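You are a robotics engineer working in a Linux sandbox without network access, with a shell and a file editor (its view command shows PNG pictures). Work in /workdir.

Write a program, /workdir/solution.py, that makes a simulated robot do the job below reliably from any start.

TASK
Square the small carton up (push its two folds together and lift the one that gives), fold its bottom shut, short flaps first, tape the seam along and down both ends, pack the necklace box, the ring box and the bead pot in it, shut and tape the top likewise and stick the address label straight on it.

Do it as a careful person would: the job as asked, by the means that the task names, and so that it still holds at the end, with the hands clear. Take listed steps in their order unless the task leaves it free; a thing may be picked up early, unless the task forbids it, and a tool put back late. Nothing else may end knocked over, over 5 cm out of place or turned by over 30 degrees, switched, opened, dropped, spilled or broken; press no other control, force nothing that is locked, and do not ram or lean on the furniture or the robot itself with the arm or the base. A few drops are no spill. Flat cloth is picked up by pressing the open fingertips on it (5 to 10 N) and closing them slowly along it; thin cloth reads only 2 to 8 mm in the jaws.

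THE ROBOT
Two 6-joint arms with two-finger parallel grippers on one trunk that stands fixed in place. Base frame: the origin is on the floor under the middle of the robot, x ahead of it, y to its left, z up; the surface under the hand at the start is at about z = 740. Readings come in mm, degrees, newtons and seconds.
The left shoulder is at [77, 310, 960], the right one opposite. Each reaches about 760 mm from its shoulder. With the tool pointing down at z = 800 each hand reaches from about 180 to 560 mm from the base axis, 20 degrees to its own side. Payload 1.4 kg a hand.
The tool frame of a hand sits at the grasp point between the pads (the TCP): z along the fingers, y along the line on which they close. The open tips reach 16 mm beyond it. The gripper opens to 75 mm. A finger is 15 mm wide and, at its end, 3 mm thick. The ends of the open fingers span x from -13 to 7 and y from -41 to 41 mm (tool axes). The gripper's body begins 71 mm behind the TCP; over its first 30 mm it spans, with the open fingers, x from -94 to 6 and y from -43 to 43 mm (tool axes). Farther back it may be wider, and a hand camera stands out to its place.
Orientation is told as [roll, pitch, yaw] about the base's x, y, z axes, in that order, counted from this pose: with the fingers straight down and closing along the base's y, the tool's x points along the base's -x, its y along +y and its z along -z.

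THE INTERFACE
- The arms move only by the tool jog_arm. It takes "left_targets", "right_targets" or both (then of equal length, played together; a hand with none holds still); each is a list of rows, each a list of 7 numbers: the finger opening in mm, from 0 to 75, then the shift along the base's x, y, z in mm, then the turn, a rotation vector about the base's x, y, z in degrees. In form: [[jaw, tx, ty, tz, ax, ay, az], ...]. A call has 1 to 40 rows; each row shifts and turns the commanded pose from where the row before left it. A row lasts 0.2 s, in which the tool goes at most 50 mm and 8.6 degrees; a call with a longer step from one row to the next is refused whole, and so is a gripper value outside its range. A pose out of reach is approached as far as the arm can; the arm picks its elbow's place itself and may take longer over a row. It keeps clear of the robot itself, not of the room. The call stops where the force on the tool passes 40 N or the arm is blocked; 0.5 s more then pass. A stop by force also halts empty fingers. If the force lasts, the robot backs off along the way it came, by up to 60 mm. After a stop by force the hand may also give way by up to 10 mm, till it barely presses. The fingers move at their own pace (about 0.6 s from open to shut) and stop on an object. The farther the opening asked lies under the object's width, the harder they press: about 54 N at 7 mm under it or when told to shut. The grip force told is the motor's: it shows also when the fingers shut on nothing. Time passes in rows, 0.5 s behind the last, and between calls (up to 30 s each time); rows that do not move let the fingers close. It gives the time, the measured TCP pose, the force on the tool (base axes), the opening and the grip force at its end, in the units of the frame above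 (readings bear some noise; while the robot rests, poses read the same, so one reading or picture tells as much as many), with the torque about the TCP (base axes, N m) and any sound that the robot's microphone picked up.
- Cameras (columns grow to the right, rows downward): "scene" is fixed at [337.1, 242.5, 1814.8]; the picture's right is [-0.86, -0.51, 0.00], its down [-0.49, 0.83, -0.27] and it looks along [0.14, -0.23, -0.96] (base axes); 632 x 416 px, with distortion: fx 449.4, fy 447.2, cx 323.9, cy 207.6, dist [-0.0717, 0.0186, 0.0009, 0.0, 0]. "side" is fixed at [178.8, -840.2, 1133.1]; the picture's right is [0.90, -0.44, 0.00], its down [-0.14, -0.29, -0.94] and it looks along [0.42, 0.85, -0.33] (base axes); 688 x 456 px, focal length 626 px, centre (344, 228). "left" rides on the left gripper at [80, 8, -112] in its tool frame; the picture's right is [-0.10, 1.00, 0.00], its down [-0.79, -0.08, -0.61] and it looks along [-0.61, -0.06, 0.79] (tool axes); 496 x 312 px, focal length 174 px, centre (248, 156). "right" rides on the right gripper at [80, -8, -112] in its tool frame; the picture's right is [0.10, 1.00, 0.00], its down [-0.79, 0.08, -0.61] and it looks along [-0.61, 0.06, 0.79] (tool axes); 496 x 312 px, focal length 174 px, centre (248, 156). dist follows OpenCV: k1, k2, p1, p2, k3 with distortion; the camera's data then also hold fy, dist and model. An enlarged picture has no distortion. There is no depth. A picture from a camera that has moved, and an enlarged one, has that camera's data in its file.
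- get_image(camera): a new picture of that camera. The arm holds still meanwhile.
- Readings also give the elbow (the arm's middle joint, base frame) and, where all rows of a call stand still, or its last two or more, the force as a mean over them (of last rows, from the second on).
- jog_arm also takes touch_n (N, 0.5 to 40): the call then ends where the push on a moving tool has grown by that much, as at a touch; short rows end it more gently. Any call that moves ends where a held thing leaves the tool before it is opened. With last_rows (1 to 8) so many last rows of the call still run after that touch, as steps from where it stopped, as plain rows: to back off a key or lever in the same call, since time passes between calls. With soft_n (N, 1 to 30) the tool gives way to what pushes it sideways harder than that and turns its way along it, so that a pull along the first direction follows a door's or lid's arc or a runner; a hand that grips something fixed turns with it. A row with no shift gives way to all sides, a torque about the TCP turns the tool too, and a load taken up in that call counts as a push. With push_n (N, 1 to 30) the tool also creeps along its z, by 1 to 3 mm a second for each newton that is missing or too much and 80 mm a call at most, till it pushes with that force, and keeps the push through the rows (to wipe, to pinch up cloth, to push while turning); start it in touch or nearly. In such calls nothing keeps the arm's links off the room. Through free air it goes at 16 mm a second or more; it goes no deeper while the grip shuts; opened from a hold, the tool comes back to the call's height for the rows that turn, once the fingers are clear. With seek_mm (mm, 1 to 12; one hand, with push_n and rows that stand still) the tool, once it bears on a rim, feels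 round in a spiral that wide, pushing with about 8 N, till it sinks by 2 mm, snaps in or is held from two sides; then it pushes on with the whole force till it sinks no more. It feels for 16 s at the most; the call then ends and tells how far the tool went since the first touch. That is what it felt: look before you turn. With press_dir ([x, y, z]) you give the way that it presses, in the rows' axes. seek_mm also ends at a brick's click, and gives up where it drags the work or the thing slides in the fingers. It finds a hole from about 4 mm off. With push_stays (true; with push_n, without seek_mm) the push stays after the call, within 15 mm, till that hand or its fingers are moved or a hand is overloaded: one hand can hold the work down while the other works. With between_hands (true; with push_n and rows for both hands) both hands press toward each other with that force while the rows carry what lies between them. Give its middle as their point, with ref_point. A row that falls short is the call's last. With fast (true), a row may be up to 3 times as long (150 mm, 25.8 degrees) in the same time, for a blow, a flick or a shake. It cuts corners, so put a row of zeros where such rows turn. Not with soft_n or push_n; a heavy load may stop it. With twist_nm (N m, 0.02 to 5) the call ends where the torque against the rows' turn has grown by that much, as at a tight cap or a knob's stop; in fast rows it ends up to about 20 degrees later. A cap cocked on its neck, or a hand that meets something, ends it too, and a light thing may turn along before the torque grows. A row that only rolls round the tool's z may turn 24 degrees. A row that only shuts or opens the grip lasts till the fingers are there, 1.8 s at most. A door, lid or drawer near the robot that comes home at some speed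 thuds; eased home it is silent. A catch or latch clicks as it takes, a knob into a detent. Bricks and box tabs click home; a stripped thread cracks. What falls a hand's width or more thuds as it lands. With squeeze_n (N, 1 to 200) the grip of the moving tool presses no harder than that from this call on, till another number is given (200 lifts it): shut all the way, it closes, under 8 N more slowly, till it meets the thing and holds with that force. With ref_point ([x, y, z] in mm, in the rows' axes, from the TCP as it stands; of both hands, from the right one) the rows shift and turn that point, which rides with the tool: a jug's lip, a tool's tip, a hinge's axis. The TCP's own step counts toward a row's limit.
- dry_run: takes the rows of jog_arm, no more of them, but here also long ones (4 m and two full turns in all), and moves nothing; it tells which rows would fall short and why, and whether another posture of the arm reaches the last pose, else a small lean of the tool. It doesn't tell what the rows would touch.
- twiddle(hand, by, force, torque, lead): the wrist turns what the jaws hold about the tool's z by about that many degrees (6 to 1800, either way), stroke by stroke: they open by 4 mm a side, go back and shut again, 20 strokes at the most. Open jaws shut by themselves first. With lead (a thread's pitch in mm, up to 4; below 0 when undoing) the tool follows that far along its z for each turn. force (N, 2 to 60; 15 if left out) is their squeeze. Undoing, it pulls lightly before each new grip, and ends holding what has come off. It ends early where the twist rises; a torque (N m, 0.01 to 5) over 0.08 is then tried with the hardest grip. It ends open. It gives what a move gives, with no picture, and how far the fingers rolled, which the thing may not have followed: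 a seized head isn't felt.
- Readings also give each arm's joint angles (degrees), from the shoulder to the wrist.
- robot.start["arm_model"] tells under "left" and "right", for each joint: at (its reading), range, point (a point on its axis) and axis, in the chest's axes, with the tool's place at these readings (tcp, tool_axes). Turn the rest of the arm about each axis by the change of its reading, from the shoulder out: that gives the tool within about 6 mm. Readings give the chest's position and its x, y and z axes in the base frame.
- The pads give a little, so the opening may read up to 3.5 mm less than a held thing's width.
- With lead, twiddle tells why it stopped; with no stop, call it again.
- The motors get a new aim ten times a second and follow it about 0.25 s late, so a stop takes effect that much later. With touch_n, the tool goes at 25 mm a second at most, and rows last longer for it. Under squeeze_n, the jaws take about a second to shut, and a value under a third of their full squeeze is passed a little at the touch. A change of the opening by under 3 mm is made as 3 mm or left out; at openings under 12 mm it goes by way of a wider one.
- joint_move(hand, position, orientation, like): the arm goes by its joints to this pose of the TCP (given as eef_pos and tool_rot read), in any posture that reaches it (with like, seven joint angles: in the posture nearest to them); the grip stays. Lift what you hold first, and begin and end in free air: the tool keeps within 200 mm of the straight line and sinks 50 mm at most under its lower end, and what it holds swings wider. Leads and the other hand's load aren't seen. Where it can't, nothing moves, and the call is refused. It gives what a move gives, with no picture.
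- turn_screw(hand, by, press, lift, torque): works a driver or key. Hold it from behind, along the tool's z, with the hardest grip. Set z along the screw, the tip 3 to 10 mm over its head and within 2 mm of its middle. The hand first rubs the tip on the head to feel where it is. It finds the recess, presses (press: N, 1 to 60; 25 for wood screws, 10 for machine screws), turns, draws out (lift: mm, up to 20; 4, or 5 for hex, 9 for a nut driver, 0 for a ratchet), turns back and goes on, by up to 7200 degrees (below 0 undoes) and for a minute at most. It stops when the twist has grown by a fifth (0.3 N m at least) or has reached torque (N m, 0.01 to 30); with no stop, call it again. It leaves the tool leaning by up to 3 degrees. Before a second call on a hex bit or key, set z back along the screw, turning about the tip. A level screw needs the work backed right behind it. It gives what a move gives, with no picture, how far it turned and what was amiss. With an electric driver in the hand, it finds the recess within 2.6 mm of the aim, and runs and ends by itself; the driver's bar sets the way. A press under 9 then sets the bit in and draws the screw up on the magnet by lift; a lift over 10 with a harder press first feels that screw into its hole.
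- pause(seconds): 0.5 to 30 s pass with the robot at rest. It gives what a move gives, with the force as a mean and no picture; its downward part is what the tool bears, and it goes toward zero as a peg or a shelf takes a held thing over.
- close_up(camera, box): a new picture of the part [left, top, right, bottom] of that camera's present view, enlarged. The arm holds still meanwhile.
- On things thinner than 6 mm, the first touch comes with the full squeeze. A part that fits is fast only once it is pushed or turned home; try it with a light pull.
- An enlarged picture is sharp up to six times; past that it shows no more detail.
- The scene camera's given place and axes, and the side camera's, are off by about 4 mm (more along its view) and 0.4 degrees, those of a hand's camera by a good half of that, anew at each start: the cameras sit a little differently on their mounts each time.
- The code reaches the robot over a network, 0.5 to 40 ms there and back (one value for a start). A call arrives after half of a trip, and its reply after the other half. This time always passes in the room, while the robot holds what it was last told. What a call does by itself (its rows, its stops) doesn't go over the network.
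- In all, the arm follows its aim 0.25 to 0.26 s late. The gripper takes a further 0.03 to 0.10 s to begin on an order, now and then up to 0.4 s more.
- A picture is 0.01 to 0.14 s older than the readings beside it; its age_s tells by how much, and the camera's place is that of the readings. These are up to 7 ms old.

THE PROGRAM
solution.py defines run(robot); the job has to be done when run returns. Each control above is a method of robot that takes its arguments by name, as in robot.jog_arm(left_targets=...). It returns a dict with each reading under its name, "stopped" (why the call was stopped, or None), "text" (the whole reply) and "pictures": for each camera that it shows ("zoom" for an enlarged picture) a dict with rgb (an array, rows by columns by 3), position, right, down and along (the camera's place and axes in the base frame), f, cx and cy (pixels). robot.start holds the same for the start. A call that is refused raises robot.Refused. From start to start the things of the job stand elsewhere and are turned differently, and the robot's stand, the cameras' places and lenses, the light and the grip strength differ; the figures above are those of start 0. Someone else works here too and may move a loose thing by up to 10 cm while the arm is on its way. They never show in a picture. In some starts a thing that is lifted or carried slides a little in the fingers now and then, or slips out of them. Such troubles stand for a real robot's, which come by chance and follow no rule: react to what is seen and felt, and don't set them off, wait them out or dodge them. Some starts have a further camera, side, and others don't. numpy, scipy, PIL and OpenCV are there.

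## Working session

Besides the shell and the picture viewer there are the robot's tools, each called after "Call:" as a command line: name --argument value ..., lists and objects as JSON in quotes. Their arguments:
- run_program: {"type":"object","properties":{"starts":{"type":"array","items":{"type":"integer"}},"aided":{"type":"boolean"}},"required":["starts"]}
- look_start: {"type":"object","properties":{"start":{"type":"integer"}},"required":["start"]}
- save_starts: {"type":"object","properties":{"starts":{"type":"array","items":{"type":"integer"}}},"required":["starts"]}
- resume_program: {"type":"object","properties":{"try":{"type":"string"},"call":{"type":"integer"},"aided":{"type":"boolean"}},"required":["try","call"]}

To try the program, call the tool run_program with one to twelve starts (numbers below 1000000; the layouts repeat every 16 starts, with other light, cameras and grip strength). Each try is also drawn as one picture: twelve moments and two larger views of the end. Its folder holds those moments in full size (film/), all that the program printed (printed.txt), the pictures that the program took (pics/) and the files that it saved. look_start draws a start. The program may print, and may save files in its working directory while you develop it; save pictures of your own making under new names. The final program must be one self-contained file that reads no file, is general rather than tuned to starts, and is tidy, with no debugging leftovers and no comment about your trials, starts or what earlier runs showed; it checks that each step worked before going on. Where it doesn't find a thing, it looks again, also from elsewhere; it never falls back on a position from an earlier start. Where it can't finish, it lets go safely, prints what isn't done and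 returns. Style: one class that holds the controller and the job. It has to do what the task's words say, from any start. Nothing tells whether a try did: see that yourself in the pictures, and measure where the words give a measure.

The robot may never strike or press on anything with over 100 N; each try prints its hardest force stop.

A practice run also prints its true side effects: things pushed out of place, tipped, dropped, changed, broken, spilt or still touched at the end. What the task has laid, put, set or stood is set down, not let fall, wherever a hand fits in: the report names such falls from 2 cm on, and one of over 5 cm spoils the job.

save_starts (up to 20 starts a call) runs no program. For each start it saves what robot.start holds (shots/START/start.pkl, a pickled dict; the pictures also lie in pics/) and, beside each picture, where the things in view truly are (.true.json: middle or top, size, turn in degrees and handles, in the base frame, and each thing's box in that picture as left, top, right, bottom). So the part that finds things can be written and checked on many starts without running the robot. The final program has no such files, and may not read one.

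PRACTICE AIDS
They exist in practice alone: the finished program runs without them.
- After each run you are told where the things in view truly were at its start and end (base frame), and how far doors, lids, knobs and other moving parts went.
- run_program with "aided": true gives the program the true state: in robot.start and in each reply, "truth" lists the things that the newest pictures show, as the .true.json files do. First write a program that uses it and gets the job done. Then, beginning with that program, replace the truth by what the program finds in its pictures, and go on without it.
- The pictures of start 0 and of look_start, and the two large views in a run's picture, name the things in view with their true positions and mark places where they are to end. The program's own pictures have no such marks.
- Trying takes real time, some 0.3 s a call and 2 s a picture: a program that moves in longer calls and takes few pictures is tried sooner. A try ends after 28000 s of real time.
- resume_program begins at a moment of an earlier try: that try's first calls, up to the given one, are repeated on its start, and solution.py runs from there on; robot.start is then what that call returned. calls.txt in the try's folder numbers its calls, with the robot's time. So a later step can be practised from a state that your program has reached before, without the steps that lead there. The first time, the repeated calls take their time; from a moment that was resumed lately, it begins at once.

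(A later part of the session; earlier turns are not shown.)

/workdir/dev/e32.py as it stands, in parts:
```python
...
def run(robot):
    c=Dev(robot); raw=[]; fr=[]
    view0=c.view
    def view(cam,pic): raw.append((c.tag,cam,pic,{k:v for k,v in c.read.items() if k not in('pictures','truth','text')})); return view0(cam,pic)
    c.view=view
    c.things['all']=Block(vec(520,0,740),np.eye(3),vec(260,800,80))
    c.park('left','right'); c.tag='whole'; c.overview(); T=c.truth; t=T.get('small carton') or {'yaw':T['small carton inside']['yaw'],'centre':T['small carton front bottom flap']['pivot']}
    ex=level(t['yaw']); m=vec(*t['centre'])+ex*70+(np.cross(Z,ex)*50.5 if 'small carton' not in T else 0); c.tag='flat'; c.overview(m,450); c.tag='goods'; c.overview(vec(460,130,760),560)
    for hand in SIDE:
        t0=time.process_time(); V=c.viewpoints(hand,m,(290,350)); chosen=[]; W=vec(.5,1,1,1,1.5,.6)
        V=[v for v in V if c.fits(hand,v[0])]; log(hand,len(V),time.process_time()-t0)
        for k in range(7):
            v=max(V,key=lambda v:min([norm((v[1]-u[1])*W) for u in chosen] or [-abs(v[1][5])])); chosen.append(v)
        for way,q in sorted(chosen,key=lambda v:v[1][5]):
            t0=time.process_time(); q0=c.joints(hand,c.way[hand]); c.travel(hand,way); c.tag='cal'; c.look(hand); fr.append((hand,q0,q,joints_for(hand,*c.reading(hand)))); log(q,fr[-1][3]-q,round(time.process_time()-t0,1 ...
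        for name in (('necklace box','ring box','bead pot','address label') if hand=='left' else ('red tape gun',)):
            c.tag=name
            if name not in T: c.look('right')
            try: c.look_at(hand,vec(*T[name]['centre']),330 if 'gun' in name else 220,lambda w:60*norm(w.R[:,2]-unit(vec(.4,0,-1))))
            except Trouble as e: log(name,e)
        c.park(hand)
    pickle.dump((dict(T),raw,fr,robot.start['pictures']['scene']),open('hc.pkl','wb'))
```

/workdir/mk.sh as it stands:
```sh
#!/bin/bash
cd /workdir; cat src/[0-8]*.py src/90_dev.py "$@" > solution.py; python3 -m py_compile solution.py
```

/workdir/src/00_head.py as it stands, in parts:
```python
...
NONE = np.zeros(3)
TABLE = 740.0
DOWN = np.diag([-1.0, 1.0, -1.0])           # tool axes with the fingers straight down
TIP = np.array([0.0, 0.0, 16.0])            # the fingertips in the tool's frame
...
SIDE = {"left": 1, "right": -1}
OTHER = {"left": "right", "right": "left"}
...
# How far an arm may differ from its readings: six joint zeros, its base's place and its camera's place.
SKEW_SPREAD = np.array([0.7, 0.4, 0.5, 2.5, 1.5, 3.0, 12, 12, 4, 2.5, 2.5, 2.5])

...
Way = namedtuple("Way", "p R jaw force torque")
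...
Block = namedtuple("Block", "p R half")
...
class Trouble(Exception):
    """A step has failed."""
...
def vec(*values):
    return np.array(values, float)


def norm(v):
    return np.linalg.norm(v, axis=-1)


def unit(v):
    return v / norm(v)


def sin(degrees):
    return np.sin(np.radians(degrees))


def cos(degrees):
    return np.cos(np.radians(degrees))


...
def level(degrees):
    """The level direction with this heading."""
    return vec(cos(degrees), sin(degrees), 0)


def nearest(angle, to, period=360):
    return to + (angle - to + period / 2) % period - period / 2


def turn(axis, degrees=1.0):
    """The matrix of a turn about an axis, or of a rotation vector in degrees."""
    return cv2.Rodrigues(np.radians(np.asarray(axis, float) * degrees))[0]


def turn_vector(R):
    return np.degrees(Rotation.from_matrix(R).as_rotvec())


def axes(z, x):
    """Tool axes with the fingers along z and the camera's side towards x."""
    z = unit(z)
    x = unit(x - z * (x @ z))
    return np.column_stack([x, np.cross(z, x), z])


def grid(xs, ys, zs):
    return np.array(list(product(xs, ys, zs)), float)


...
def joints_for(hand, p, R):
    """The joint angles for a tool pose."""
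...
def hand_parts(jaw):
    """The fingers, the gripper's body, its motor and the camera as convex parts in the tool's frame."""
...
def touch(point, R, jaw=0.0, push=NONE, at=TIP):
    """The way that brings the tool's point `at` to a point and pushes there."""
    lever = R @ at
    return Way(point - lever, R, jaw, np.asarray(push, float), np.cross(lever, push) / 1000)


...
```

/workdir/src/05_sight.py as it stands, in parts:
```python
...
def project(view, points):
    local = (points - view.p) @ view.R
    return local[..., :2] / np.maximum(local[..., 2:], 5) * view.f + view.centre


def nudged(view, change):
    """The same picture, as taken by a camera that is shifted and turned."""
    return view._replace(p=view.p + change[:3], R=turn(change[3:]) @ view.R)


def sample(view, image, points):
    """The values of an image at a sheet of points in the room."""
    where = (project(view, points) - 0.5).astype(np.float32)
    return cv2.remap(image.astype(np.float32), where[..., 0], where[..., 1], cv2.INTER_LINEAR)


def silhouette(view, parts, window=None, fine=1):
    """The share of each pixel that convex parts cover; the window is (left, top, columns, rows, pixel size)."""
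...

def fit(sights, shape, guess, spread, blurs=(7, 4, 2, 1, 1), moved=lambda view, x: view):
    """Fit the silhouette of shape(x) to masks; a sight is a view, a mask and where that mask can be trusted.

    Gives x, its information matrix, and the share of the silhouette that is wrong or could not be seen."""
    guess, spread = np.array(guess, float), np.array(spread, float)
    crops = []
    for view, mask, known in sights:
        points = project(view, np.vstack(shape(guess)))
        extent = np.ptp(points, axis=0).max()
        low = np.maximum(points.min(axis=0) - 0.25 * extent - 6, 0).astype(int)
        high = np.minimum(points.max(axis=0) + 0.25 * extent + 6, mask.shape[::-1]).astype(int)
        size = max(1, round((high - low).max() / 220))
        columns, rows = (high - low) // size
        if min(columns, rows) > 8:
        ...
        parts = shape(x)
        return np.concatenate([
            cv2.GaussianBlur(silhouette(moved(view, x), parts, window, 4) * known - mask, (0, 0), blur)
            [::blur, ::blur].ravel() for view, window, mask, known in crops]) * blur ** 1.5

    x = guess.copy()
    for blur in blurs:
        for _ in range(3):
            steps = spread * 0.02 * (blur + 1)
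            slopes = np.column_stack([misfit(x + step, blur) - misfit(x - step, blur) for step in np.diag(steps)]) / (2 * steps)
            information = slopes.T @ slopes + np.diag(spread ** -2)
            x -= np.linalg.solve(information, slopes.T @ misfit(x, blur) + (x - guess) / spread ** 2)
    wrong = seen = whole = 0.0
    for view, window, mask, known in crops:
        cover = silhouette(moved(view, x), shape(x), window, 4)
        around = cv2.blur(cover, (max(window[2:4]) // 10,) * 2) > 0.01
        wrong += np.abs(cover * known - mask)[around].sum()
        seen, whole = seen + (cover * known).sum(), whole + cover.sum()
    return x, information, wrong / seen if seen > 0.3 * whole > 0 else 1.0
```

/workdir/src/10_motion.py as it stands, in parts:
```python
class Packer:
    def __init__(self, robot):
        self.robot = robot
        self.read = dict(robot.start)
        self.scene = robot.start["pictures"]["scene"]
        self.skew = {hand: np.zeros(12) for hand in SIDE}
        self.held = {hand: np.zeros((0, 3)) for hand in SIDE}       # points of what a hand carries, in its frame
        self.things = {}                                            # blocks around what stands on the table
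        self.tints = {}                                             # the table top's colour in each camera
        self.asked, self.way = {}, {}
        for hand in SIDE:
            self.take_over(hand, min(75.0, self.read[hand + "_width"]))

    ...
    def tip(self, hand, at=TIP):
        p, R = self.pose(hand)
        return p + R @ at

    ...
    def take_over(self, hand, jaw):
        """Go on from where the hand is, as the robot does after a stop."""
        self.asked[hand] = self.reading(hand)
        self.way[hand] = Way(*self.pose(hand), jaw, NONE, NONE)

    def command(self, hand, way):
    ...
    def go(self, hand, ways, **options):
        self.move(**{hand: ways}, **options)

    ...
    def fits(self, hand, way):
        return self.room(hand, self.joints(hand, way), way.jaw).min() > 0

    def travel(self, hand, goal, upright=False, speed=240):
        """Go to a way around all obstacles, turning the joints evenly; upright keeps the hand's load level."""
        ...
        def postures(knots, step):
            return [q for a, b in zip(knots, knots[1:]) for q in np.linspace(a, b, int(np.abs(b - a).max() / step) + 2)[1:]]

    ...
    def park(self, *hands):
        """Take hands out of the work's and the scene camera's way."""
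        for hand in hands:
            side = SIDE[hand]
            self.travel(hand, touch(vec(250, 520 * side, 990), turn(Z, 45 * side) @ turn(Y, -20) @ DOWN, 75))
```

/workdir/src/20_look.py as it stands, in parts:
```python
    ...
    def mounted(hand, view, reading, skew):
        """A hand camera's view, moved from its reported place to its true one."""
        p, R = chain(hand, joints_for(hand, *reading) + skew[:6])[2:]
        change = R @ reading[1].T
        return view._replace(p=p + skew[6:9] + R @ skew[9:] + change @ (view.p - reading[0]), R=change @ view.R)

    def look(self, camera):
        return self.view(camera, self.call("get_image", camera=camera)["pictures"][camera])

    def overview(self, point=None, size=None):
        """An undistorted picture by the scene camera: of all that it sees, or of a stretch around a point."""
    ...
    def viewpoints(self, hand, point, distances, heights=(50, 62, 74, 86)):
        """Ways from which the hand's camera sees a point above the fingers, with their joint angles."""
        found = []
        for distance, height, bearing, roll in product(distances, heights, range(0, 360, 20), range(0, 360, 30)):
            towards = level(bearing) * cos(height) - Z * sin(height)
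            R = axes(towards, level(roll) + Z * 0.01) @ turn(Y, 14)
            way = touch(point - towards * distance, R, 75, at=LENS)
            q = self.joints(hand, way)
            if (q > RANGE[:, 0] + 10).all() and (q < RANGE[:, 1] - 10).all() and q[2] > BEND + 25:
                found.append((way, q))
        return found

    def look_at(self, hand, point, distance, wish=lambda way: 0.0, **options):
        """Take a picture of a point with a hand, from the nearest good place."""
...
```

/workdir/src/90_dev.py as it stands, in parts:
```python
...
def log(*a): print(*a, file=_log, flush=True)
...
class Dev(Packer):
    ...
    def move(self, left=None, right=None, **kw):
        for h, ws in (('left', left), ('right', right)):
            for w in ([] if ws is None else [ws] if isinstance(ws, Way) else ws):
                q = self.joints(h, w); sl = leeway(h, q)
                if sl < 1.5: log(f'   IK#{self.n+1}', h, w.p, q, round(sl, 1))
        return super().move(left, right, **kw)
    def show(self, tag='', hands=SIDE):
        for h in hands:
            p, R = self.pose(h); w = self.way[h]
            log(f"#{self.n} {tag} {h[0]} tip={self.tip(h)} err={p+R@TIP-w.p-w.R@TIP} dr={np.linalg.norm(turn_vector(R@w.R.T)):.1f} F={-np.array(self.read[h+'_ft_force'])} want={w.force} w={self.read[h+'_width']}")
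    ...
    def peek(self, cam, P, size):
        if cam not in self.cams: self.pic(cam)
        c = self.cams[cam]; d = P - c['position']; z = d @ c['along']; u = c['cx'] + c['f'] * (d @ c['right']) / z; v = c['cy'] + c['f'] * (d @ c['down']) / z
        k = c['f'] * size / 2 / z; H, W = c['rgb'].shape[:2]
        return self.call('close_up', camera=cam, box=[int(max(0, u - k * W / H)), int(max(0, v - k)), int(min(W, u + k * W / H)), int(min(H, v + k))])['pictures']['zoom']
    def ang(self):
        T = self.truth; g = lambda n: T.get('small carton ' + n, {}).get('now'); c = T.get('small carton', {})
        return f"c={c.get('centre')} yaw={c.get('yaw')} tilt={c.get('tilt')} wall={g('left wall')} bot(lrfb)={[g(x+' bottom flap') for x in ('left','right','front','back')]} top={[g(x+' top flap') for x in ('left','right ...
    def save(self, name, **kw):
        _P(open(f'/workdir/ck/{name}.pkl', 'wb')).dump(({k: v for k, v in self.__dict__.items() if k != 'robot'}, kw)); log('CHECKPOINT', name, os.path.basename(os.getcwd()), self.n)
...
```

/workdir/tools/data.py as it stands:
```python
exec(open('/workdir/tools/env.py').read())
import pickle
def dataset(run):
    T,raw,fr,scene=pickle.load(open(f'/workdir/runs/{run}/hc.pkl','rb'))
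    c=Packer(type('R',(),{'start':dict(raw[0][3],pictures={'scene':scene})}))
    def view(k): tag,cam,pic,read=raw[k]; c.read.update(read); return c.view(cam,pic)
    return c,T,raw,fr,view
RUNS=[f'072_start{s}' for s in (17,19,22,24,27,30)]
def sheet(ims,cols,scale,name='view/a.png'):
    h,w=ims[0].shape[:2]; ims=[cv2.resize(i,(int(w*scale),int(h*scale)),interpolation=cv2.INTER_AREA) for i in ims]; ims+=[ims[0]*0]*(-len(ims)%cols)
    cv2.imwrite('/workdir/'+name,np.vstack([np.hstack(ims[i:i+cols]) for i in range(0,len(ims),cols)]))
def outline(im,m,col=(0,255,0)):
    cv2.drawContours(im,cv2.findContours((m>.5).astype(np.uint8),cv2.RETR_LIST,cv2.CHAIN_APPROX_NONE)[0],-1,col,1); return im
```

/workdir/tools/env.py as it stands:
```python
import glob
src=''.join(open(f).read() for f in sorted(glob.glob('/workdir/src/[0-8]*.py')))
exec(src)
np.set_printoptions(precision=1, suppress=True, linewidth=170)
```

View /workdir/view/a.png

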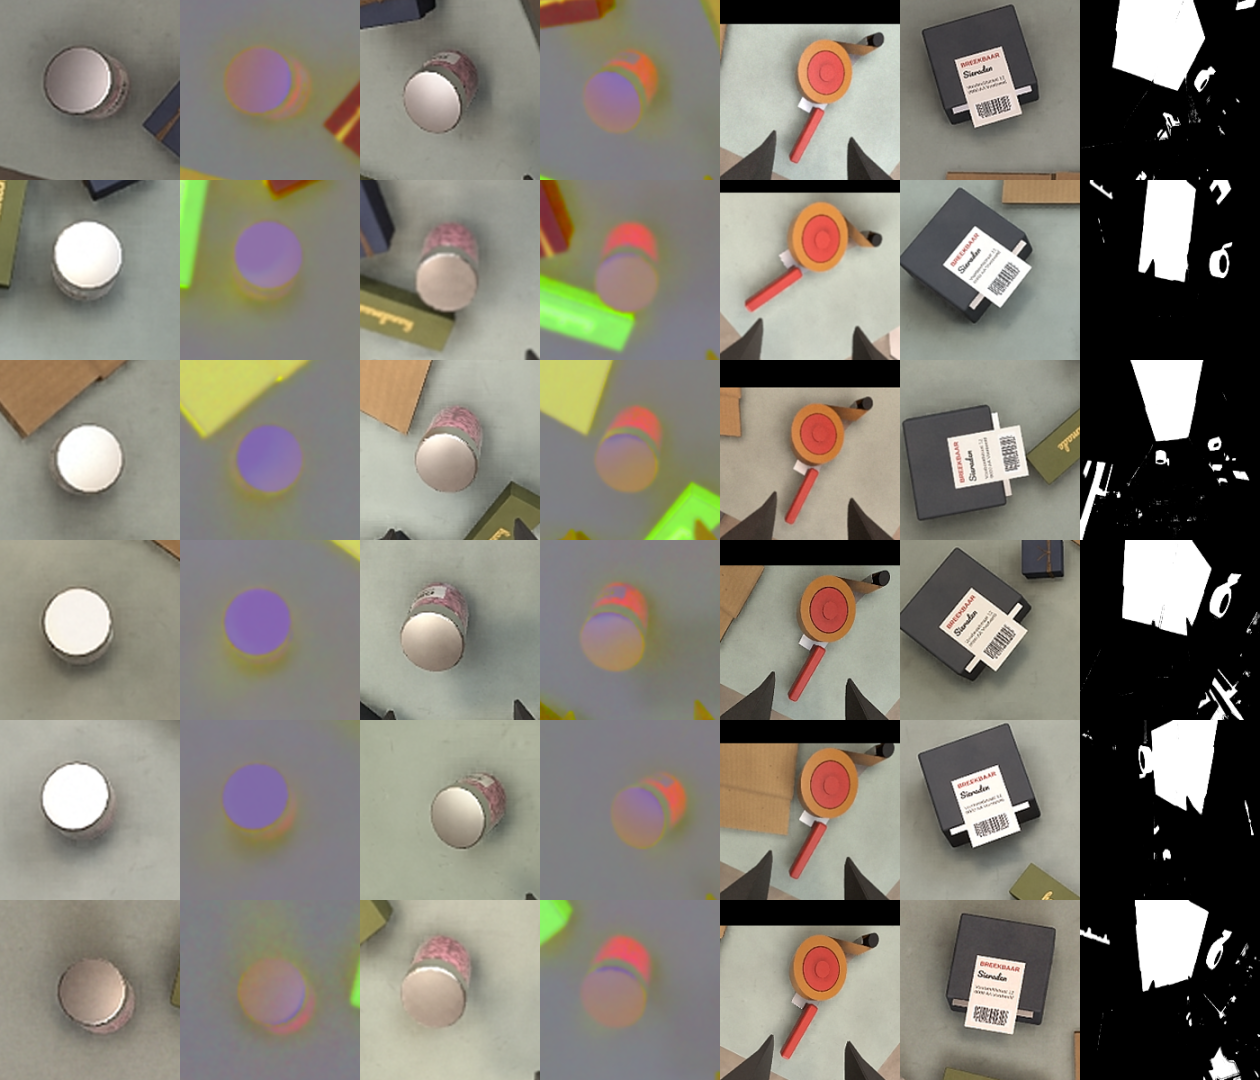

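```bash
cd /workdir; cat > src/06_things.py <<'E'
# -------------------------------------------------------------------- the things
# A thing's pose begins with x, y and yaw; its shape is a list of convex parts.

def placed(parts, x, y, yaw):
    return [part @ turn(Z, yaw).T + vec(x, y, TABLE) for part in parts]


def disc(x, y, radius, heights):
    return np.array([vec(x, y, z) + radius * level(a) for a in range(0, 360, 15) for z in heights])


def rigid(*parts):
    return lambda pose: placed(parts, *pose[:3])


def panel(x0, z0, x1, z1, half):
    return np.vstack([grid((x,), (-half, half), (z - 1.7, z + 1.7)) for x, z in ((x0, z0), (x1, z1))])


def carton(pose):
    """The opened carton: the middle of its walls (x, y, yaw of the seam, height), its tilt about the seam, how far
    its walls are off square, and the angles of its flaps: the upper ones (left, right, near, far), all lower ones."""
    x, y, yaw, height, tilt, skewed, *upper, lower = pose
    parts = []
    for out, (half, reach, hinge), angle in zip((-X, X, -Y, Y), ((72, 101.7, 47),) * 2 + ((102, 71.7, 50.5),) * 2, upper):
        along = np.cross(Z, out) * half
        for knots in ([(0, -hinge), (0, hinge)], *([(0, end * hinge), (70 * sin(a), end * (hinge + 70 * cos(a)))]
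                                                   for end, a in ((1, angle), (-1, lower)))):
            parts.append(np.array([out * (reach - inward + t) + Z * (z + u) + along * s for inward, z in knots
                                   for s, t, u in product((-1, 1), (-1.7, 1.7), (-1.2, 1.2))]))
    form = turn(X, -tilt) @ np.array([[1, -sin(skewed), 0], [0, cos(skewed), 0], [0, 0, 1]])
    return placed([part @ form.T + Z * height for part in parts], x, y, yaw)


def ramp(values, low, high):
    return np.clip((values - low) / (high - low), 0, 1)


def card_colour(view):
    return ramp(view.yellow, 0.11, 0.18) * ramp(view.red, 0.1, 0.16) * ramp(view.red, 1.0, 0.8)


def label_colour(view):
    white = ramp(view.light, 0.1, 0.22).astype(np.float32)
    return cv2.morphologyEx(white, cv2.MORPH_CLOSE, cv2.getStructuringElement(cv2.MORPH_ELLIPSE, (7, 7)))


# For each thing: its shape, how much a pixel looks like it, and after how many degrees it looks the same again.
# The flat carton's pose is the middle of the wall that lies on the table, heading for the fold that has to come up.
Kind = namedtuple("Kind", "shape colour period")
KINDS = {
    "tape gun": Kind(rigid(disc(31, 1, 52, (5, 53)), grid((-143, -32), (-28, -6), (14, 44))),
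                     lambda view: ramp(view.red, 0.3, 0.38), 360),
    "flat carton": Kind(rigid(panel(-97.5, 1.7, 99, 1.7, 121), panel(99, 1.7, 237, 6.5, 116.5), panel(-97, 5.5, 41, 10.5, 116.5),
                              panel(41, 11, 237.5, 11, 121), panel(-100, 3, 240, 9, 50)), card_colour, 180),
    "carton": Kind(carton, card_colour, 180),
    "feeder": Kind(rigid(grid((-60, 60), (-60, 60), (0, 73))),
                   lambda view: np.maximum(ramp(view.light, -0.45, -0.65), 0.8 * label_colour(view)), 90),
    "label": Kind(rigid(grid((-45, 45), (-30, 30), (75,))), label_colour, 180),
    "necklace box": Kind(rigid(grid((-70, 70), (-22, 22), (0, 26))),
                         lambda view: ramp(view.yellow - view.red, 0.1, 0.18) * ramp(view.yellow, 0.14, 0.22), 180),
    "ring box": Kind(rigid(grid((-25, 25), (-25, 25), (0, 36))),
                     lambda view: np.maximum(ramp(view.yellow, -0.06, -0.14) * ramp(view.light, -0.2, -0.4),
                                             ramp(view.light, -0.7, -0.9)), 90),
    "bead pot": Kind(rigid(disc(0, 0, 24, (50, 55)), disc(0, 0, 22, (2, 36))),
                     lambda view: ramp(view.red - view.yellow, 0.035, 0.065) * ramp(view.light, -0.8, -0.6), 15),
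}
GOODS = {"necklace box": vec(140, 44, 26), "ring box": vec(50, 50, 36), "bead pot": vec(48, 48, 55)}


E
python3 - <<'E'
s=open('/workdir/src/05_sight.py').read()
s=s.replace('''def nudged(view''','''def on_level(view, pixel, z=TABLE):
    """The point at a height that a pixel shows."""
    ray = view.R @ vec(*(pixel - view.centre) / view.f, 1)
    return view.p + ray * (z - view.p[2]) / ray[2]


def nudged(view''')
s=s.replace('''def fit(sights''','''def search(sight, shape, guess, yaws, region):
    """The pose, within a region of the table, at which a shape covers a mask best."""
    view, mask, known = sight
    rows, columns = np.array(mask.shape) // 2
    evidence = cv2.resize((mask * known + 0.3 * ~known).astype(np.float32), (columns, rows), interpolation=cv2.INTER_AREA)
    allowed = silhouette(view, region, (0, 0, columns, rows, 2)) > 0
    anchor = project(view, vec(*guess[:2], TABLE))
    best = (-np.inf, guess)
    for yaw in yaws:
        parts = shape([*guess[:2], yaw, *guess[3:]])
        radius = min(int(np.abs(project(view, np.vstack(parts)) - anchor).max() / 2) + 5, columns)
        cover = silhouette(view, parts, (*(anchor - 2 * radius - 1), 2 * radius + 1, 2 * radius + 1, 2))
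        rim = cv2.dilate(cover, np.ones((7, 7))) - cover
        score = cv2.filter2D(evidence, -1, cover / (cover.sum() + 1) - 0.5 * rim / (rim.sum() + 1), borderType=cv2.BORDER_CONSTANT)
        _, top, _, pixel = cv2.minMaxLoc(np.where(allowed, score, -1))
        if top > best[0]:
            best = (top, [*on_level(view, 2 * vec(*pixel) + 1)[:2], yaw, *guess[3:]])
    return vec(*best[1])


def fit(sights''')
s=s.replace('''    guess, spread = np.array(guess, float), np.array(spread, float)
''','''    guess, spread = np.array(guess, float), np.maximum(spread, 1e-6)
''')
s=s.replace('''np.column_stack([misfit(x + step, blur) - misfit(x - step, blur) for step in np.diag(steps)]) / (2 * steps)
''','''np.column_stack([misfit(x + step, blur) - misfit(x - step, blur) if step.max() > 1e-5 else 0 * miss
                                      for step in np.diag(steps)]) / (2 * steps)
''').replace('''            steps = spread * 0.02 * (blur + 1)
''','''            miss, steps = misfit(x, blur), spread * 0.02 * (blur + 1)
''').replace("slopes.T @ misfit(x, blur)","slopes.T @ miss")
open('/workdir/src/05_sight.py','w').write(s)
s=open('/workdir/src/10_motion.py').read()
s=s.replace('''        self.things = {}                                            # blocks around what stands on the table
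''','''        self.poses, self.things = {}, {}                            # what stands on the table, and blocks around it
        self.top = None                                             # the table top's outline
''')
open('/workdir/src/10_motion.py','w').write(s)
s=open('/workdir/src/20_look.py').read()
s=s.replace("@ turn(Y, 14)","@ turn(Y, 10)")
s+='''    def know(self, name, pose):
        """Keep a thing's pose and a block around it; None takes it off the table."""
        self.poses.pop(name, None)
        self.things.pop(name, None)
        if pose is not None:
            R = turn(Z, pose[2])
            points = np.vstack(KINDS[name].shape(pose)) @ R
            low, high = points.min(axis=0), points.max(axis=0)
            if name == "tape gun":          # its dark head lies outside the red and orange shape
                low, high = low - vec(0, 15, 0), high + vec(75, 0, 5)
            self.poses[name], self.things[name] = vec(*pose), Block(R @ (low + high) / 2, R, (high - low) / 2)

    def sight(self, view, name, but=()):
        """A view with the mask of a thing's colour, and where neither the robot nor another thing interferes."""
        others = [(part[:, None] + grid(*[(-4, 4)] * 3)).reshape(-1, 3)
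                  for other, pose in self.poses.items() if other not in (name, *but) for part in KINDS[other].shape(pose)]
        if "tape gun" in self.poses and name != "tape gun":
            others += placed([grid((40, 158), (-68, 10), (0, 58))], *self.poses["tape gun"])
        known = view.free & (silhouette(view, [part for part in others if ((part - view.p) @ view.R[:, 2]).min() > 5]) == 0)
        if name in ("bead pot", "ring box", "feeder"):
            known &= silhouette(view, self.patches(view)) > 0
        return view, KINDS[name].colour(view), known

    def patches(self, view, near=None, within=None):
        """Squares that cover the table top, or its part near a point, in front of a camera."""
        middles = grid(np.arange(200, 1000, 20), np.arange(-900, 800, 20), (TABLE,))
        middles = middles[(middles - view.p) @ view.R[:, 2] > 40]
        if near is not None:
            middles = middles[norm(middles[:, :2] - near[:2]) < within]
        return [middle + grid((-10, 10), (-10, 10), (0,)) for middle in middles if self.inland(middle) > 10]

    def inland(self, point):
        """How far a point lies inside the table top's outline."""
        return cv2.pointPolygonTest(self.top, (float(point[0]), float(point[1])), True)

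    def find_table(self, view):
        sheet = np.stack(np.meshgrid(np.arange(0, 1300, 4.0), np.arange(-1100, 1000, 4.0), TABLE), axis=-1)[:, :, 0]
        plain = (np.hypot(view.red, view.yellow) < 0.075) & (np.abs(view.light) < 0.45) & view.free
        plain = cv2.morphologyEx((sample(view, plain, sheet) > 0.5).astype(np.uint8), cv2.MORPH_OPEN, np.ones((5, 5)))
        _, regions, stats, _ = cv2.connectedComponentsWithStats(plain)
        if len(stats) < 2:
            raise Trouble("the table isn't seen")
        self.top = cv2.convexHull(sheet[regions == 1 + stats[1:, cv2.CC_STAT_AREA].argmax()][:, :2].astype(np.float32))

    def locate(self, name, views, guess, within=0, spread=(12, 12, 6), turns=None, but=()):
        """A thing's pose in some views, looked for within a distance of a guess; and how badly it matches."""
        kind = KINDS[name]
        sights = [self.sight(view, name, but) for view in views]
        if within:
            turns = kind.period / 2 if turns is None else turns
            region = self.patches(views[0], vec(*guess), within)
            guess = search(sights[0], kind.shape, guess, guess[2] + np.arange(-turns, turns + 1, 7.5), region)
        pose, _, misfit = fit(sights, kind.shape, guess, spread)
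        return pose, misfit

'''
open('/workdir/src/20_look.py','w').write(s)
E
cat > /tmp/t.py <<'E'
exec(open('/workdir/tools/data.py').read())
import time
ims=[]
for r in RUNS:
    c,T,raw,fr,view=dataset(r); v=view(0); c.find_table(v); t0=time.time(); s=''; im=raw[0][2]['rgb'][:,:,::-1].copy()
    for n,tn,g in (('tape gun','red tape gun',(500,-500,0)),('flat carton','small carton',(480,-150,-45)),('feeder',None,(600,100,0)),('label','address label',None),('necklace box',)*2+((450,100,0),),('ring box',)*2+((450,100,0),),('bead pot',)*2+((450,100,0),)):
        p,e=c.locate(n,[v],g or c.poses['feeder'],900 if g else 60,but=('feeder',) if n=='label' else ())
        if n=='bead pot' and 0: pass
        c.know(n,p); outline(im,silhouette(v,KINDS[n].shape(p)))
        if tn: t=T[tn]; s+=f" {n[:4]} {(p[:2]-t['centre'][:2]).round()} {nearest(p[2]-t['yaw']+90*(n=='label'),0,KINDS[n].period):.0f} e={e:.2f}"
        else: s+=f' feed {e:.2f}'
    print(r[-2:],s,round(time.time()-t0,1)); ims.append(outline(im,silhouette(v,c.patches(v)),(255,0,0)))
sheet(ims,3,.75)
E
python3 /tmp/t.py
```

```text
17  tape [13.  8.] 2 e=0.14 flat [4. 4.] 0 e=0.01 feed 0.17 labe [3. 3.] 0 e=0.08 neck [3. 3.] -0 e=0.05 ring [3. 3.] -0 e=0.12 bead [ 3. -0.] 3 e=0.10 1.4
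19  tape [13. -3.] 4 e=0.11 flat [ 6. -7.] 1 e=0.01 feed 0.27 labe [ 4. -4.] 0 e=0.16 neck [ 5. -5.] 0 e=0.03 ring [ 5. -5.] -1 e=0.12 bead [ 3. -6.] 7 e=0.09 1.3
22  tape [ 1. 13.] 3 e=0.36 flat [2. 9.] -1 e=0.02 feed 0.21 labe [3. 8.] 1 e=0.11 neck [4. 9.] -0 e=0.04 ring [3. 8.] 4 e=0.17 bead [3. 7.] -5 e=0.10 1.3
24  tape [15.  9.] 3 e=0.13 flat [8. 4.] 0 e=0.01 feed 0.20 labe [7. 4.] 0 e=0.15 neck [7. 4.] 0 e=0.03 ring [7. 5.] -3 e=0.17 bead [6. 2.] 2 e=0.08 1.3
27  tape [9. 6.] 3 e=0.12 flat [6. 0.] -0 e=0.02 feed 0.24 labe [ 7. -2.] 0 e=0.20 neck [ 8. -1.] -1 e=0.06 ring [7. 1.] 3 e=0.15 bead [ 6. -0.] -1 e=0.08 1.4
30  tape [-1. -3.] 3 e=0.10 flat [-6. -6.] -0 e=0.01 feed 0.20 labe [-5. -8.] -0 e=0.06 neck [-4. -7.] -0 e=0.04 ring [-5. -6.] 3 e=0.16 bead [-6. -9.] -3 e=0.13 2.0
```

View /workdir/view/a.png

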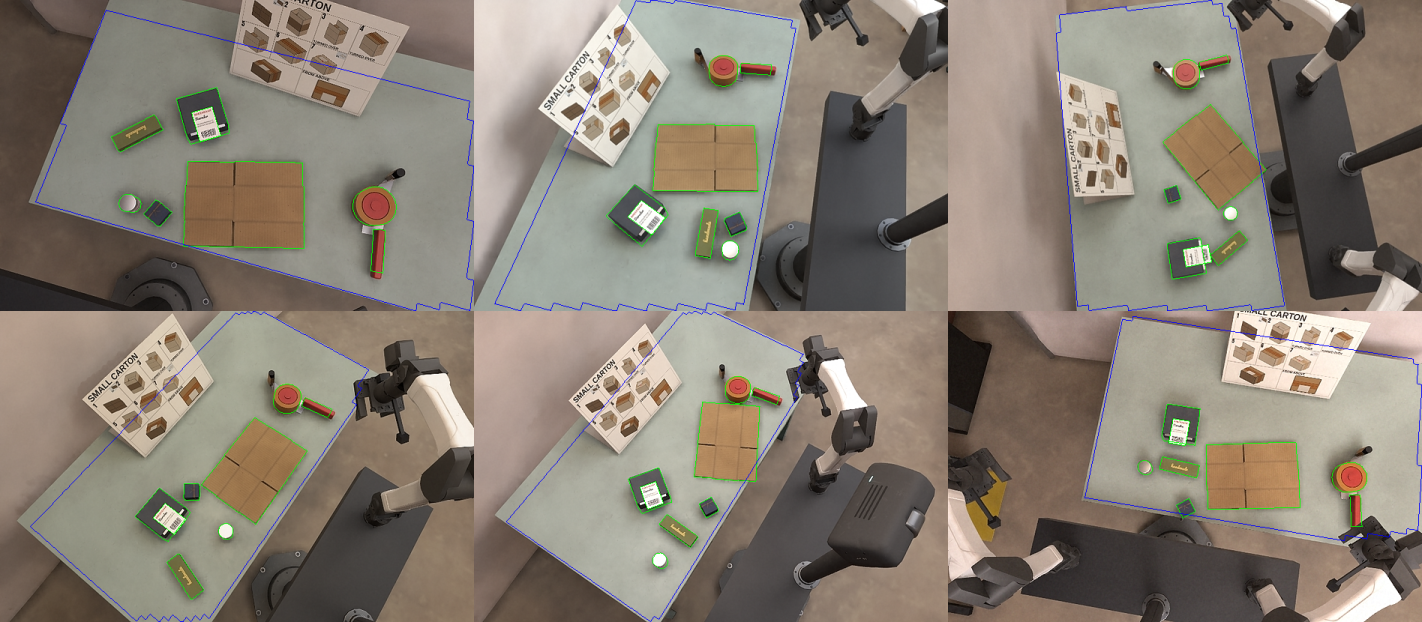

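```bash
cd /workdir; cat >> src/20_look.py <<'E'
    def hunt(self, name, guess, spread=(12, 12, 6)):
        """Find a thing anywhere on the table: with the scene camera, or else with the hands' cameras."""
        self.know(name, None)
        pose, misfit = self.locate(name, [self.overview()], guess, 1500, spread)
        places = sorted(product((400, 580), range(-560, 400, 180)), key=lambda place: norm(place - vec(*guess[:2])))
        while misfit > 0.4 and places:
            place = vec(*places.pop(0), TABLE)
            hand = "left" if place[1] > -100 else "right"
            self.park(OTHER[hand])
            pose, misfit = self.locate(name, [self.look_at(hand, place, 300)], [*place[:2], *guess[2:]], 200, spread)
        if misfit > 0.4:
            raise Trouble(f"the {name} isn't found")
        self.know(name, pose)
        return pose

    def survey(self):
        """Find the table and all things on it, and learn where the hands truly are."""
        self.things["unknown"] = Block(vec(520, 0, TABLE), np.eye(3), vec(280, 900, 75))
        self.park(*sorted(SIDE, key=lambda hand: -SIDE[hand] * self.way[hand].p[1]))
        view = self.overview()
        self.find_table(view)
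        missing = []
        for name in ("tape gun", "flat carton", "feeder", *GOODS):
            pose, misfit = self.locate(name, [view], (500, -100, 0), 1500)
            if misfit < 0.4:
                self.know(name, pose)
            else:
                missing.append(name)
        if "flat carton" in missing:
            missing.remove("flat carton")
            self.hunt("flat carton", (500, -100, 0))
        self.measure_flat()
        if not missing:
            del self.things["unknown"]
        for hand in SIDE:
            self.calibrate(hand)
        for name in missing:
            self.hunt(name, (500, -100, 0))
        self.things.pop("unknown", None)
        self.gun_home = self.poses["tape gun"]

    def measure_flat(self):
        """Measure the flat carton; the slots between its upper flaps tell which end is which."""
        x, y, yaw = self.poses["flat carton"]
        view = self.overview(vec(x, y, TABLE) + 70 * level(yaw), 520)
        pose, misfit = self.locate("flat carton", [view], (x, y, yaw), 130, turns=30)
        if misfit > 0.15:
            pose = self.hunt("flat carton", (x, y, yaw))
            view = self.overview(vec(*pose[:2], TABLE) + 70 * level(pose[2]), 520)
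        ends = [pose, vec(*pose[:2] + 140 * level(pose[2])[:2], pose[2] + 180)]
        slots = grid(np.arange(33, 48), (-105, -90, -75, 75, 90, 105), (12,))
        dark = [sample(view, view.light, placed([slots], *end)[0].reshape(-1, 6, 3)).min(axis=0).mean() for end in ends]
        pose = self.locate("flat carton", [view], ends[int(np.argmin(dark))])[0]
        self.know("flat carton", (*pose[:2], nearest(pose[2], -80)))

    def calibrate(self, hand):
        """Learn how the arm differs from its readings, from pictures of the flat carton in many postures."""
        for _ in range(3):
            pose = self.poses["flat carton"]
            parts = KINDS["flat carton"].shape(pose)
            choices = self.viewpoints(hand, vec(*pose[:2], TABLE) + 70 * level(pose[2]), (290, 350, 410), (38, 50, 62, 74, 86))
            choices = [choice for choice in choices if self.fits(hand, choice[0])]
            chosen = []
            for _ in range(min(7, len(choices))):
                chosen.append(max(choices, key=lambda choice: min(
                    [norm((choice[1] - q) * vec(0.5, 1, 1, 1, 1.5, 0.6)) for _, q in chosen] or [-abs(choice[1][5])])))
            shots = []
            for way, _ in sorted(chosen, key=lambda choice: choice[1][5]):
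                self.travel(hand, way)
                view = self.look(hand)
                change, information, misfit = fit([self.sight(view, "flat carton")], lambda _: parts, np.zeros(6),
                                                  (12, 12, 12, 3, 3, 3), (10, 7, 4, 2, 1, 1), nudged)
                if misfit < 0.04:
                    shots.append((view, self.reading(hand), change, np.linalg.cholesky(information).T))
            self.park(hand)
            self.measure_flat()
            if len(shots) >= 4 and norm(self.poses["flat carton"] - pose) < 3:
                break
        else:
            raise Trouble(f"the {hand} arm can't be calibrated")

        def misses(skew):
            out = [skew / SKEW_SPREAD]
            for view, reading, change, weight in shots:
                true = self.mounted(hand, view, reading, skew)
                out.append(0.3 * weight @ (np.concatenate([true.p - view.p, turn_vector(true.R @ view.R.T)]) - change))
            return np.concatenate(out)

        self.skew[hand] = least_squares(misses, np.zeros(12), loss="soft_l1").x
        self.take_over(hand, 75)

E
python3 - <<'E'
s=open('/workdir/src/10_motion.py').read()
s=s.replace('''        self.top = None   ''','''        self.gun_home = None
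        self.top = None   ''')
s=s.replace('''        self.asked[hand] = self.reading(hand)
        self.way[hand] = Way(*self.pose(hand), jaw, NONE, NONE)
''','''        self.asked[hand] = self.reading(hand)
        self.way[hand] = Way(*self.pose(hand), jaw, NONE, NONE)
''')
open('/workdir/src/10_motion.py','w').write(s)
s=open('/workdir/src/20_look.py').read()
s=s.replace('''        self.take_over(hand, 75)
''','''        self.way[hand] = Way(*self.place(hand, joints_for(hand, *self.asked[hand])), 75, NONE, NONE)
''')
open('/workdir/src/20_look.py','w').write(s)
E
cat > /tmp/t.py <<'E'
exec(open('/workdir/tools/data.py').read())
for r in RUNS:
    c,T,raw,fr,view=dataset(r); view(0); t=T['small carton']; parts=KINDS['flat carton'].shape([*t['centre'][:2],t['yaw']]); hand='right'; shots=[]
    t=T['red tape gun']; c.know('tape gun',[*t['centre'][:2],t['yaw']]); es=[]
    for hand in SIDE:
      shots=[]
      for k,(tag,cam,pic,read) in enumerate(raw):
        if tag=='cal' and cam==hand:
            v=view(k); d,I,e=fit([c.sight(v,'flat carton')],lambda x:parts,np.zeros(6),(12,12,12,3,3,3),moved=nudged,blurs=(10,7,4,2,1,1)); es.append(round(float(e),3))
            if e<.04: shots.append((v,c.reading(hand),d,np.linalg.cholesky(I).T))
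      def f(sk):
        out=[sk/SKEW_SPREAD]
        for v,reading,x,L in shots:
            m=Packer.mounted(hand,v,reading,sk); out.append(L@(np.r_[m.p-v.p,turn_vector(m.R@v.R.T)]-x)*.3)
        return np.concatenate(out)
      c.skew[hand]=least_squares(f,np.zeros(12),loss='soft_l1').x
    vs=[view(len(raw)-k) for k in (1,2,3,4,5)]
    sh=lambda x:placed([disc(x[0],x[1],x[2],(5,53)),grid((x[3],x[4]),(x[5]-11,x[5]+11),(29-x[6],29+x[6]))],*t['centre'][:2],t['yaw'])
    x,_,e=fit([(v,KINDS['tape gun'].colour(v),v.free) for v in vs],sh,[31,1,52,-143,-32,-17,15],[5]*7); print(r,x,round(e,2),max(es),c.skew['left'],t['size'])
E
python3 /tmp/t.py
```

```text
072_start17 [  42.2    3.5   51.1 -150.6  -23.6  -22.    11.8] 0.1 0.01 [-0.6  0.   0.3  0.7 -0.8 -0.1 -0.2 -1.  -2.6  0.1  0.8 -0. ] [307.0, 125.0, 58.0]
072_start19 [  38.4    3.5   51.8 -156.   -25.1  -22.7    8.6] 0.09 0.012 [-0.   0.   0.4 -0.2  0.3 -2.   2.6 -0.5  1.   0.5 -0.5 -3.3] [307.0, 125.0, 58.0]
072_start22 [  43.9    3.6   52.9 -149.1  -20.8  -22.1    9.6] 0.15 0.011 [-0.7 -0.1  0.7  0.4 -0.4  2.7  1.9  0.5  1.   2.  -3.3 -0.5] [307.0, 125.0, 58.0]
072_start24 [  42.3    4.7   50.4 -149.3  -18.7  -22.3   12. ] 0.16 0.009 [-0.5  0.1 -0.2  2.6 -0.3 -1.4  4.   2.8 -5.1  2.6  0.9 -1.2] [307.0, 125.0, 58.0]
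072_start27 [  44.2    5.7   53.9 -144.9  -19.4  -20.8   12.4] 0.08 0.155 [ -0.5   0.1  -0.1  -3.    1.5   2.4 -33.1 -12.   -5.4   0.4  -1.7  -3. ] [307.0, 125.0, 58.0]
072_start30 [  40.4    5.2   52.7 -151.   -21.6  -20.5   13.5] 0.07 0.011 [ 0.1  0.1  0.3  2.3  1.3 -1.3  9.  -1.8 -4.3 -1.2 -2.2  2.6] [307.0, 125.0, 58.0]
```

```bash
cd /workdir; sed -i 's/disc(31, 1, 52, (5, 53)), grid((-143, -32), (-28, -6), (14, 44))/disc(41.5, 4.3, 52, (5, 53)), grid((-151, -22), (-33, -11), (17, 41))/' src/06_things.py; sed -i 's/high + vec(75, 0, 5)/high + vec(62, 0, 5)/; s/low - vec(0, 15, 0)/low - vec(0, 20, 0)/' src/20_look.py
cat > /tmp/t.py <<'E'
exec(open('/workdir/tools/data.py').read())
c,T,raw,fr,view=dataset(RUNS[4]); view(0); t=T['small carton']; parts=KINDS['flat carton'].shape([*t['centre'][:2],t['yaw']])
t=T['red tape gun']; c.know('tape gun',[*t['centre'][:2],t['yaw']]); ims=[]
for k,(tag,cam,pic,read) in enumerate(raw):
    if tag=='cal' and cam=='left':
        v=view(k); S=c.sight(v,'flat carton'); d,I,e=fit([S],lambda x:parts,np.zeros(6),(12,12,12,3,3,3),moved=nudged,blurs=(10,7,4,2,1,1)); print(d,round(e,3))
        ims.append(outline(outline(outline(pic['rgb'][:,:,::-1].copy(),silhouette(nudged(v,d),parts)),silhouette(v,parts),(255,0,0)),~S[2],(0,0,255)))
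sheet(ims,4,.7)
E
python3 /tmp/t.py
```

```text
[-17.1   3.9   0.6  -4.3   1.2   2.8] 0.039
[-26.2  -0.8  -3.5  -3.9   0.    3.5] 0.031
[-11.6 -11.5   9.8  -1.8   0.9   3.3] 0.028
[-12.7 -12.6   2.9  -3.   -0.4   3.4] 0.035
[ 10.4   0.8   2.8   4.7  -2.7 -10.1] 0.152
[-9.8 -9.1 10.  -1.8  0.7  2.9] 0.033
[-59.3 -38.1 -58.    1.8 -13.3   3.1] 0.028
```

View /workdir/view/a.png

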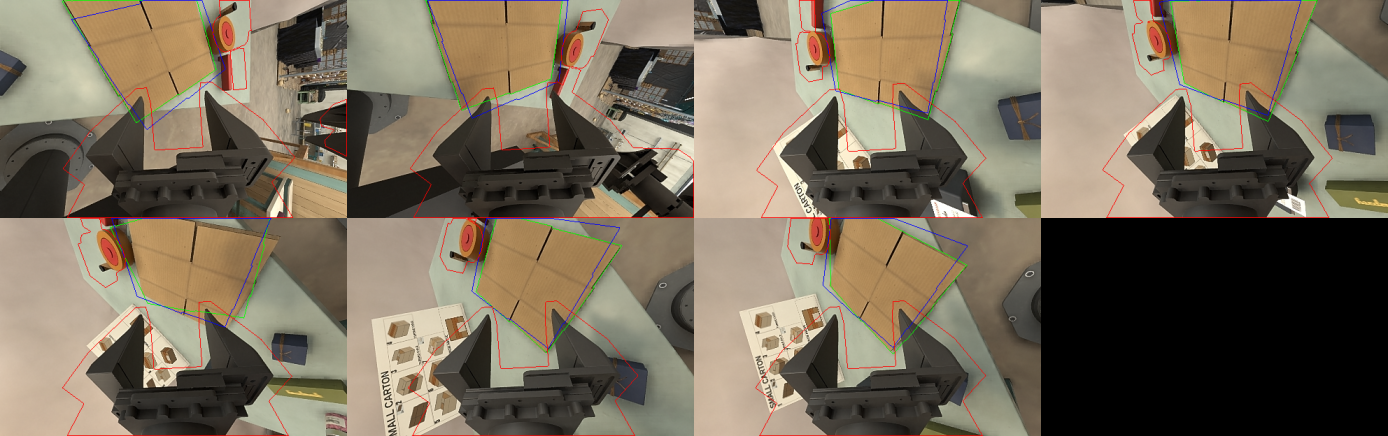

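```bash
cd /workdir; python3 - <<'E'
s=open('/workdir/src/20_look.py').read()
a=s.index("    def calibrate(")
s=s[:a]+'''    def calibrate(self, hand):
        """Learn how the arm differs from its readings, from pictures of the flat carton in many postures."""
        for _ in range(3):
            pose = self.poses["flat carton"]
            choices = self.viewpoints(hand, vec(*pose[:2], TABLE) + 70 * level(pose[2]), (290, 350, 410), (38, 50, 62, 74, 86))
            choices = [choice for choice in choices if self.fits(hand, choice[0])]
            chosen, shots = [], []
            for _ in range(min(7, len(choices))):
                chosen.append(max(choices, key=lambda choice: min(
                    [norm((choice[1] - q) * vec(0.5, 1, 1, 1, 1.5, 0.6)) for _, q in chosen] or [-abs(choice[1][5])])))
            for way, _ in sorted(chosen, key=lambda choice: choice[1][5]):
                self.travel(hand, way)
                shots.append((self.look(hand), self.reading(hand)))
            self.park(hand)
            self.measure_flat()
            skew, agreeing = self.skew_from(hand, shots)
            if agreeing >= 4 and norm(self.poses["flat carton"] - pose) < 3:
                self.skew[hand] = skew
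                self.way[hand] = Way(*self.place(hand, joints_for(hand, *self.asked[hand])), 75, NONE, NONE)
                return
        raise Trouble(f"the {hand} arm can't be calibrated")

    def skew_from(self, hand, shots):
        """The skew that explains pictures of the flat carton, and how many of them agree with it."""
        parts = KINDS["flat carton"].shape(self.poses["flat carton"])

        def misses(skew):
            out = [skew / SKEW_SPREAD]
            for (view, reading), seen, weight in matches:
                true = self.mounted(hand, view, reading, skew)
                out.append(0.3 * weight @ np.concatenate([true.p - seen.p, turn_vector(true.R @ seen.R.T)]))
            return np.concatenate(out)

        skew = np.zeros(12)
        for blurs, spread, limit in (((10, 7, 4, 2), 1.0, 0.1), ((7, 4, 2), 0.6, 0.06), ((4, 2, 1, 1), 0.6, 0.03)):
            matches = []
            for shot in shots:
                view = self.mounted(hand, *shot, skew)
                change, information, misfit = fit([self.sight(view, "flat carton")], lambda _: parts, np.zeros(6),
                                                  vec(12, 12, 12, 3, 3, 3) * spread, blurs, nudged)
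                if misfit < limit:
                    matches.append((shot, nudged(view, change), np.linalg.cholesky(information).T))
            skew = least_squares(misses, skew, loss="cauchy", f_scale=1.5).x
        return skew, int((norm(misses(skew)[12:].reshape(-1, 6)) < 4).sum())

'''
open('/workdir/src/20_look.py','w').write(s)
E
cat > /tmp/t.py <<'E'
exec(open('/workdir/tools/data.py').read())
import time
for r in RUNS:
    c,T,raw,fr,view=dataset(r); view(0); t=T['small carton']; c.know('flat carton',[*t['centre'][:2],t['yaw']])
    t=T['red tape gun']; c.know('tape gun',[*t['centre'][:2],t['yaw']])
    for hand in SIDE:
      shots=[(view(k),c.reading(hand)) for k,x in enumerate(raw) if x[0]=='cal' and x[1]==hand]; t0=time.time()
      sk,n=c.skew_from(hand,shots); print(r[-2:],hand[0],sk,n,round(time.time()-t0))
E
python3 /tmp/t.py
```

```text
17 l [-0.7  0.   0.4  0.6 -0.8 -0.3 -0.9 -1.7 -2.3 -0.1  0.7 -0.1] 7 5
17 r [-0.2 -0.2  0.7  2.1 -1.6  1.1 11.6 -4.9  0.9 -0.6 -1.8 -0.3] 7 5
19 l [ 0.1  0.   0.5 -0.6  0.3 -1.7  1.9  2.   0.7  1.3 -0.3 -2.5] 7 4
19 r [  0.5   0.    0.1  -3.3   2.7   1.3 -13.6   2.9   2.1  -3.5   2.5   4.7] 7 3
22 l [-0.8 -0.1  0.7  0.4 -0.4  2.7  1.2  0.4  0.4  2.3 -3.3 -0.4] 7 3
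22 r [-0.8  0.1  0.6  0.  -3.2  0.9  4.8 -4.7 -0.9 -0.8 -3.4 -2.9] 7 3
24 l [-0.3  0.1 -0.3  2.7 -0.3 -1.3  4.6  3.2 -5.   3.3  0.2 -0.7] 7 4
24 r [ 0.1 -0.2  1.7  1.   0.5 -0.7 15.2  0.6  3.7  0.9  0.3 -2. ] 7 3
27 l [  0.1  -0.    0.1  -3.4   0.6   4.5 -20.7   2.4  -0.3  -0.2  -0.    1.7] 7 4
27 r [ 1.2 -0.1  1.1  1.8  2.   0.3 12.1 -1.7  2.1 -0.1 -0.2  0.4] 7 3
30 l [ 0.1 -0.   0.2  2.3  1.3 -1.5  7.2 -1.2 -4.7 -1.3 -2.7  4. ] 7 3
30 r [-0.3  0.  -0.  -0.2 -0.3 -2.4 -0.2  0.7 -0.6  2.3 -1.6  0.1] 7 2
```

```bash
cd /workdir; sed -i 's/3.0, 12, 12, 4, 2.5/3.0, 15, 12, 4, 2.5/' src/00_head.py
cat >> src/90_dev.py <<'E'
    def raw(self, P, size, cam='scene'):
        return self.peek(cam, P, size)
    def off(self):
        """scene frame less true frame, from the flat carton"""
        t = self.truth.get('small carton'); p = self.poses['flat carton']
        self.offset = (vec(*t['centre'][:2], 0), p - vec(*t['centre'][:2], t['yaw']))
    def true(self, name):
        t = self.truth[name]; o, d = self.offset
        return o + turn(Z, d[2]) @ (vec(*t['centre']) - o) + vec(*d[:2], 0), t.get('yaw', 0) + d[2]
E
cat > dev/e33.py <<'E'
def run(robot):
    c=Dev(robot); c.survey(); c.off(); log(c.offset[1],c.skew)
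    for n,tn in (('tape gun','red tape gun'),*[(g,g) for g in GOODS]): log(n,c.poses[n]-np.r_[c.true(tn)[0][:2],c.true(tn)[1]])
    c.save(f'cal{os.getcwd()[-2:]}')
    x,y,yaw=c.poses['flat carton']; ex=level(yaw); o=vec(x,y,740); ims=[]
    for hand,P,Rs in (('left',o-ex*70,(turn(X,-15)@turn(Y,-20)@DOWN,axes(vec(.6,-.7,-.5),-Z),turn(X,-45)@turn(Y,-10)@DOWN)),('right',o+ex*170,(turn(Y,-15)@DOWN,axes(vec(.7,.3,-.6),-Z),turn(X,35)@turn(Y,-15)@DOWN))):
        for R in Rs:
            c.travel(hand,touch(P+Z*60,R)); c.go(hand,touch(P+Z*20,R),speed=100); c.go(hand,touch(P+Z*10,R,0,-4*Z),speed=25,rest=2); p,Rr=c.pose(hand)
            low=(p+np.vstack(hand_parts(0)[:2])@Rr.T); log(hand,c.tip(hand)-P,'lowest',low[:,2].min().round(1),'raw tip',(c.reading(hand)[0]+c.reading(hand)[1]@TIP)-P)
            c.go(hand,touch(P+Z*60,R))
        c.park(hand)
    def ways(x,y,yaw,h,V,drag=NONE):
        ex=level(yaw); o=vec(x,y,740); f=np.cross(Z,ex)
        return touch(o-ex*50+f*40+Z*(7+h),turn(X,-20)@turn(Y,-15)@DOWN,0,drag-Z*V),touch(o+ex*190-f*40+Z*(9+h),turn(X,8)@turn(Y,-15)@DOWN,0,drag-Z*V)
    L,R=ways(x,y,yaw,60,0); c.travel('left',L); c.travel('right',R); c.move(*ways(x,y,yaw,12,0),speed=100); c.move(*ways(x,y,yaw,0,6),speed=25,rest=1); c.show('on')
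    g=vec(x+15,y+30,yaw-12); d=unit(vec(*(g-(x,y,0))[:2],0))*1.8
    c.move(*zip(*[ways(*(vec(x,y,yaw)*(1-s)+g*s),0,6,d) for s in (.25,.5,.75,1)]),speed=60,rest=2); c.show('slid'); c.move(*zip(ways(*g,0,0),ways(*g,60,0)),speed=80)
    c.park('left','right'); c.measure_flat(); log('goal',g,'got',c.poses['flat carton'])
E
./mk.sh dev/e33.py
```

```text
(no output)
```

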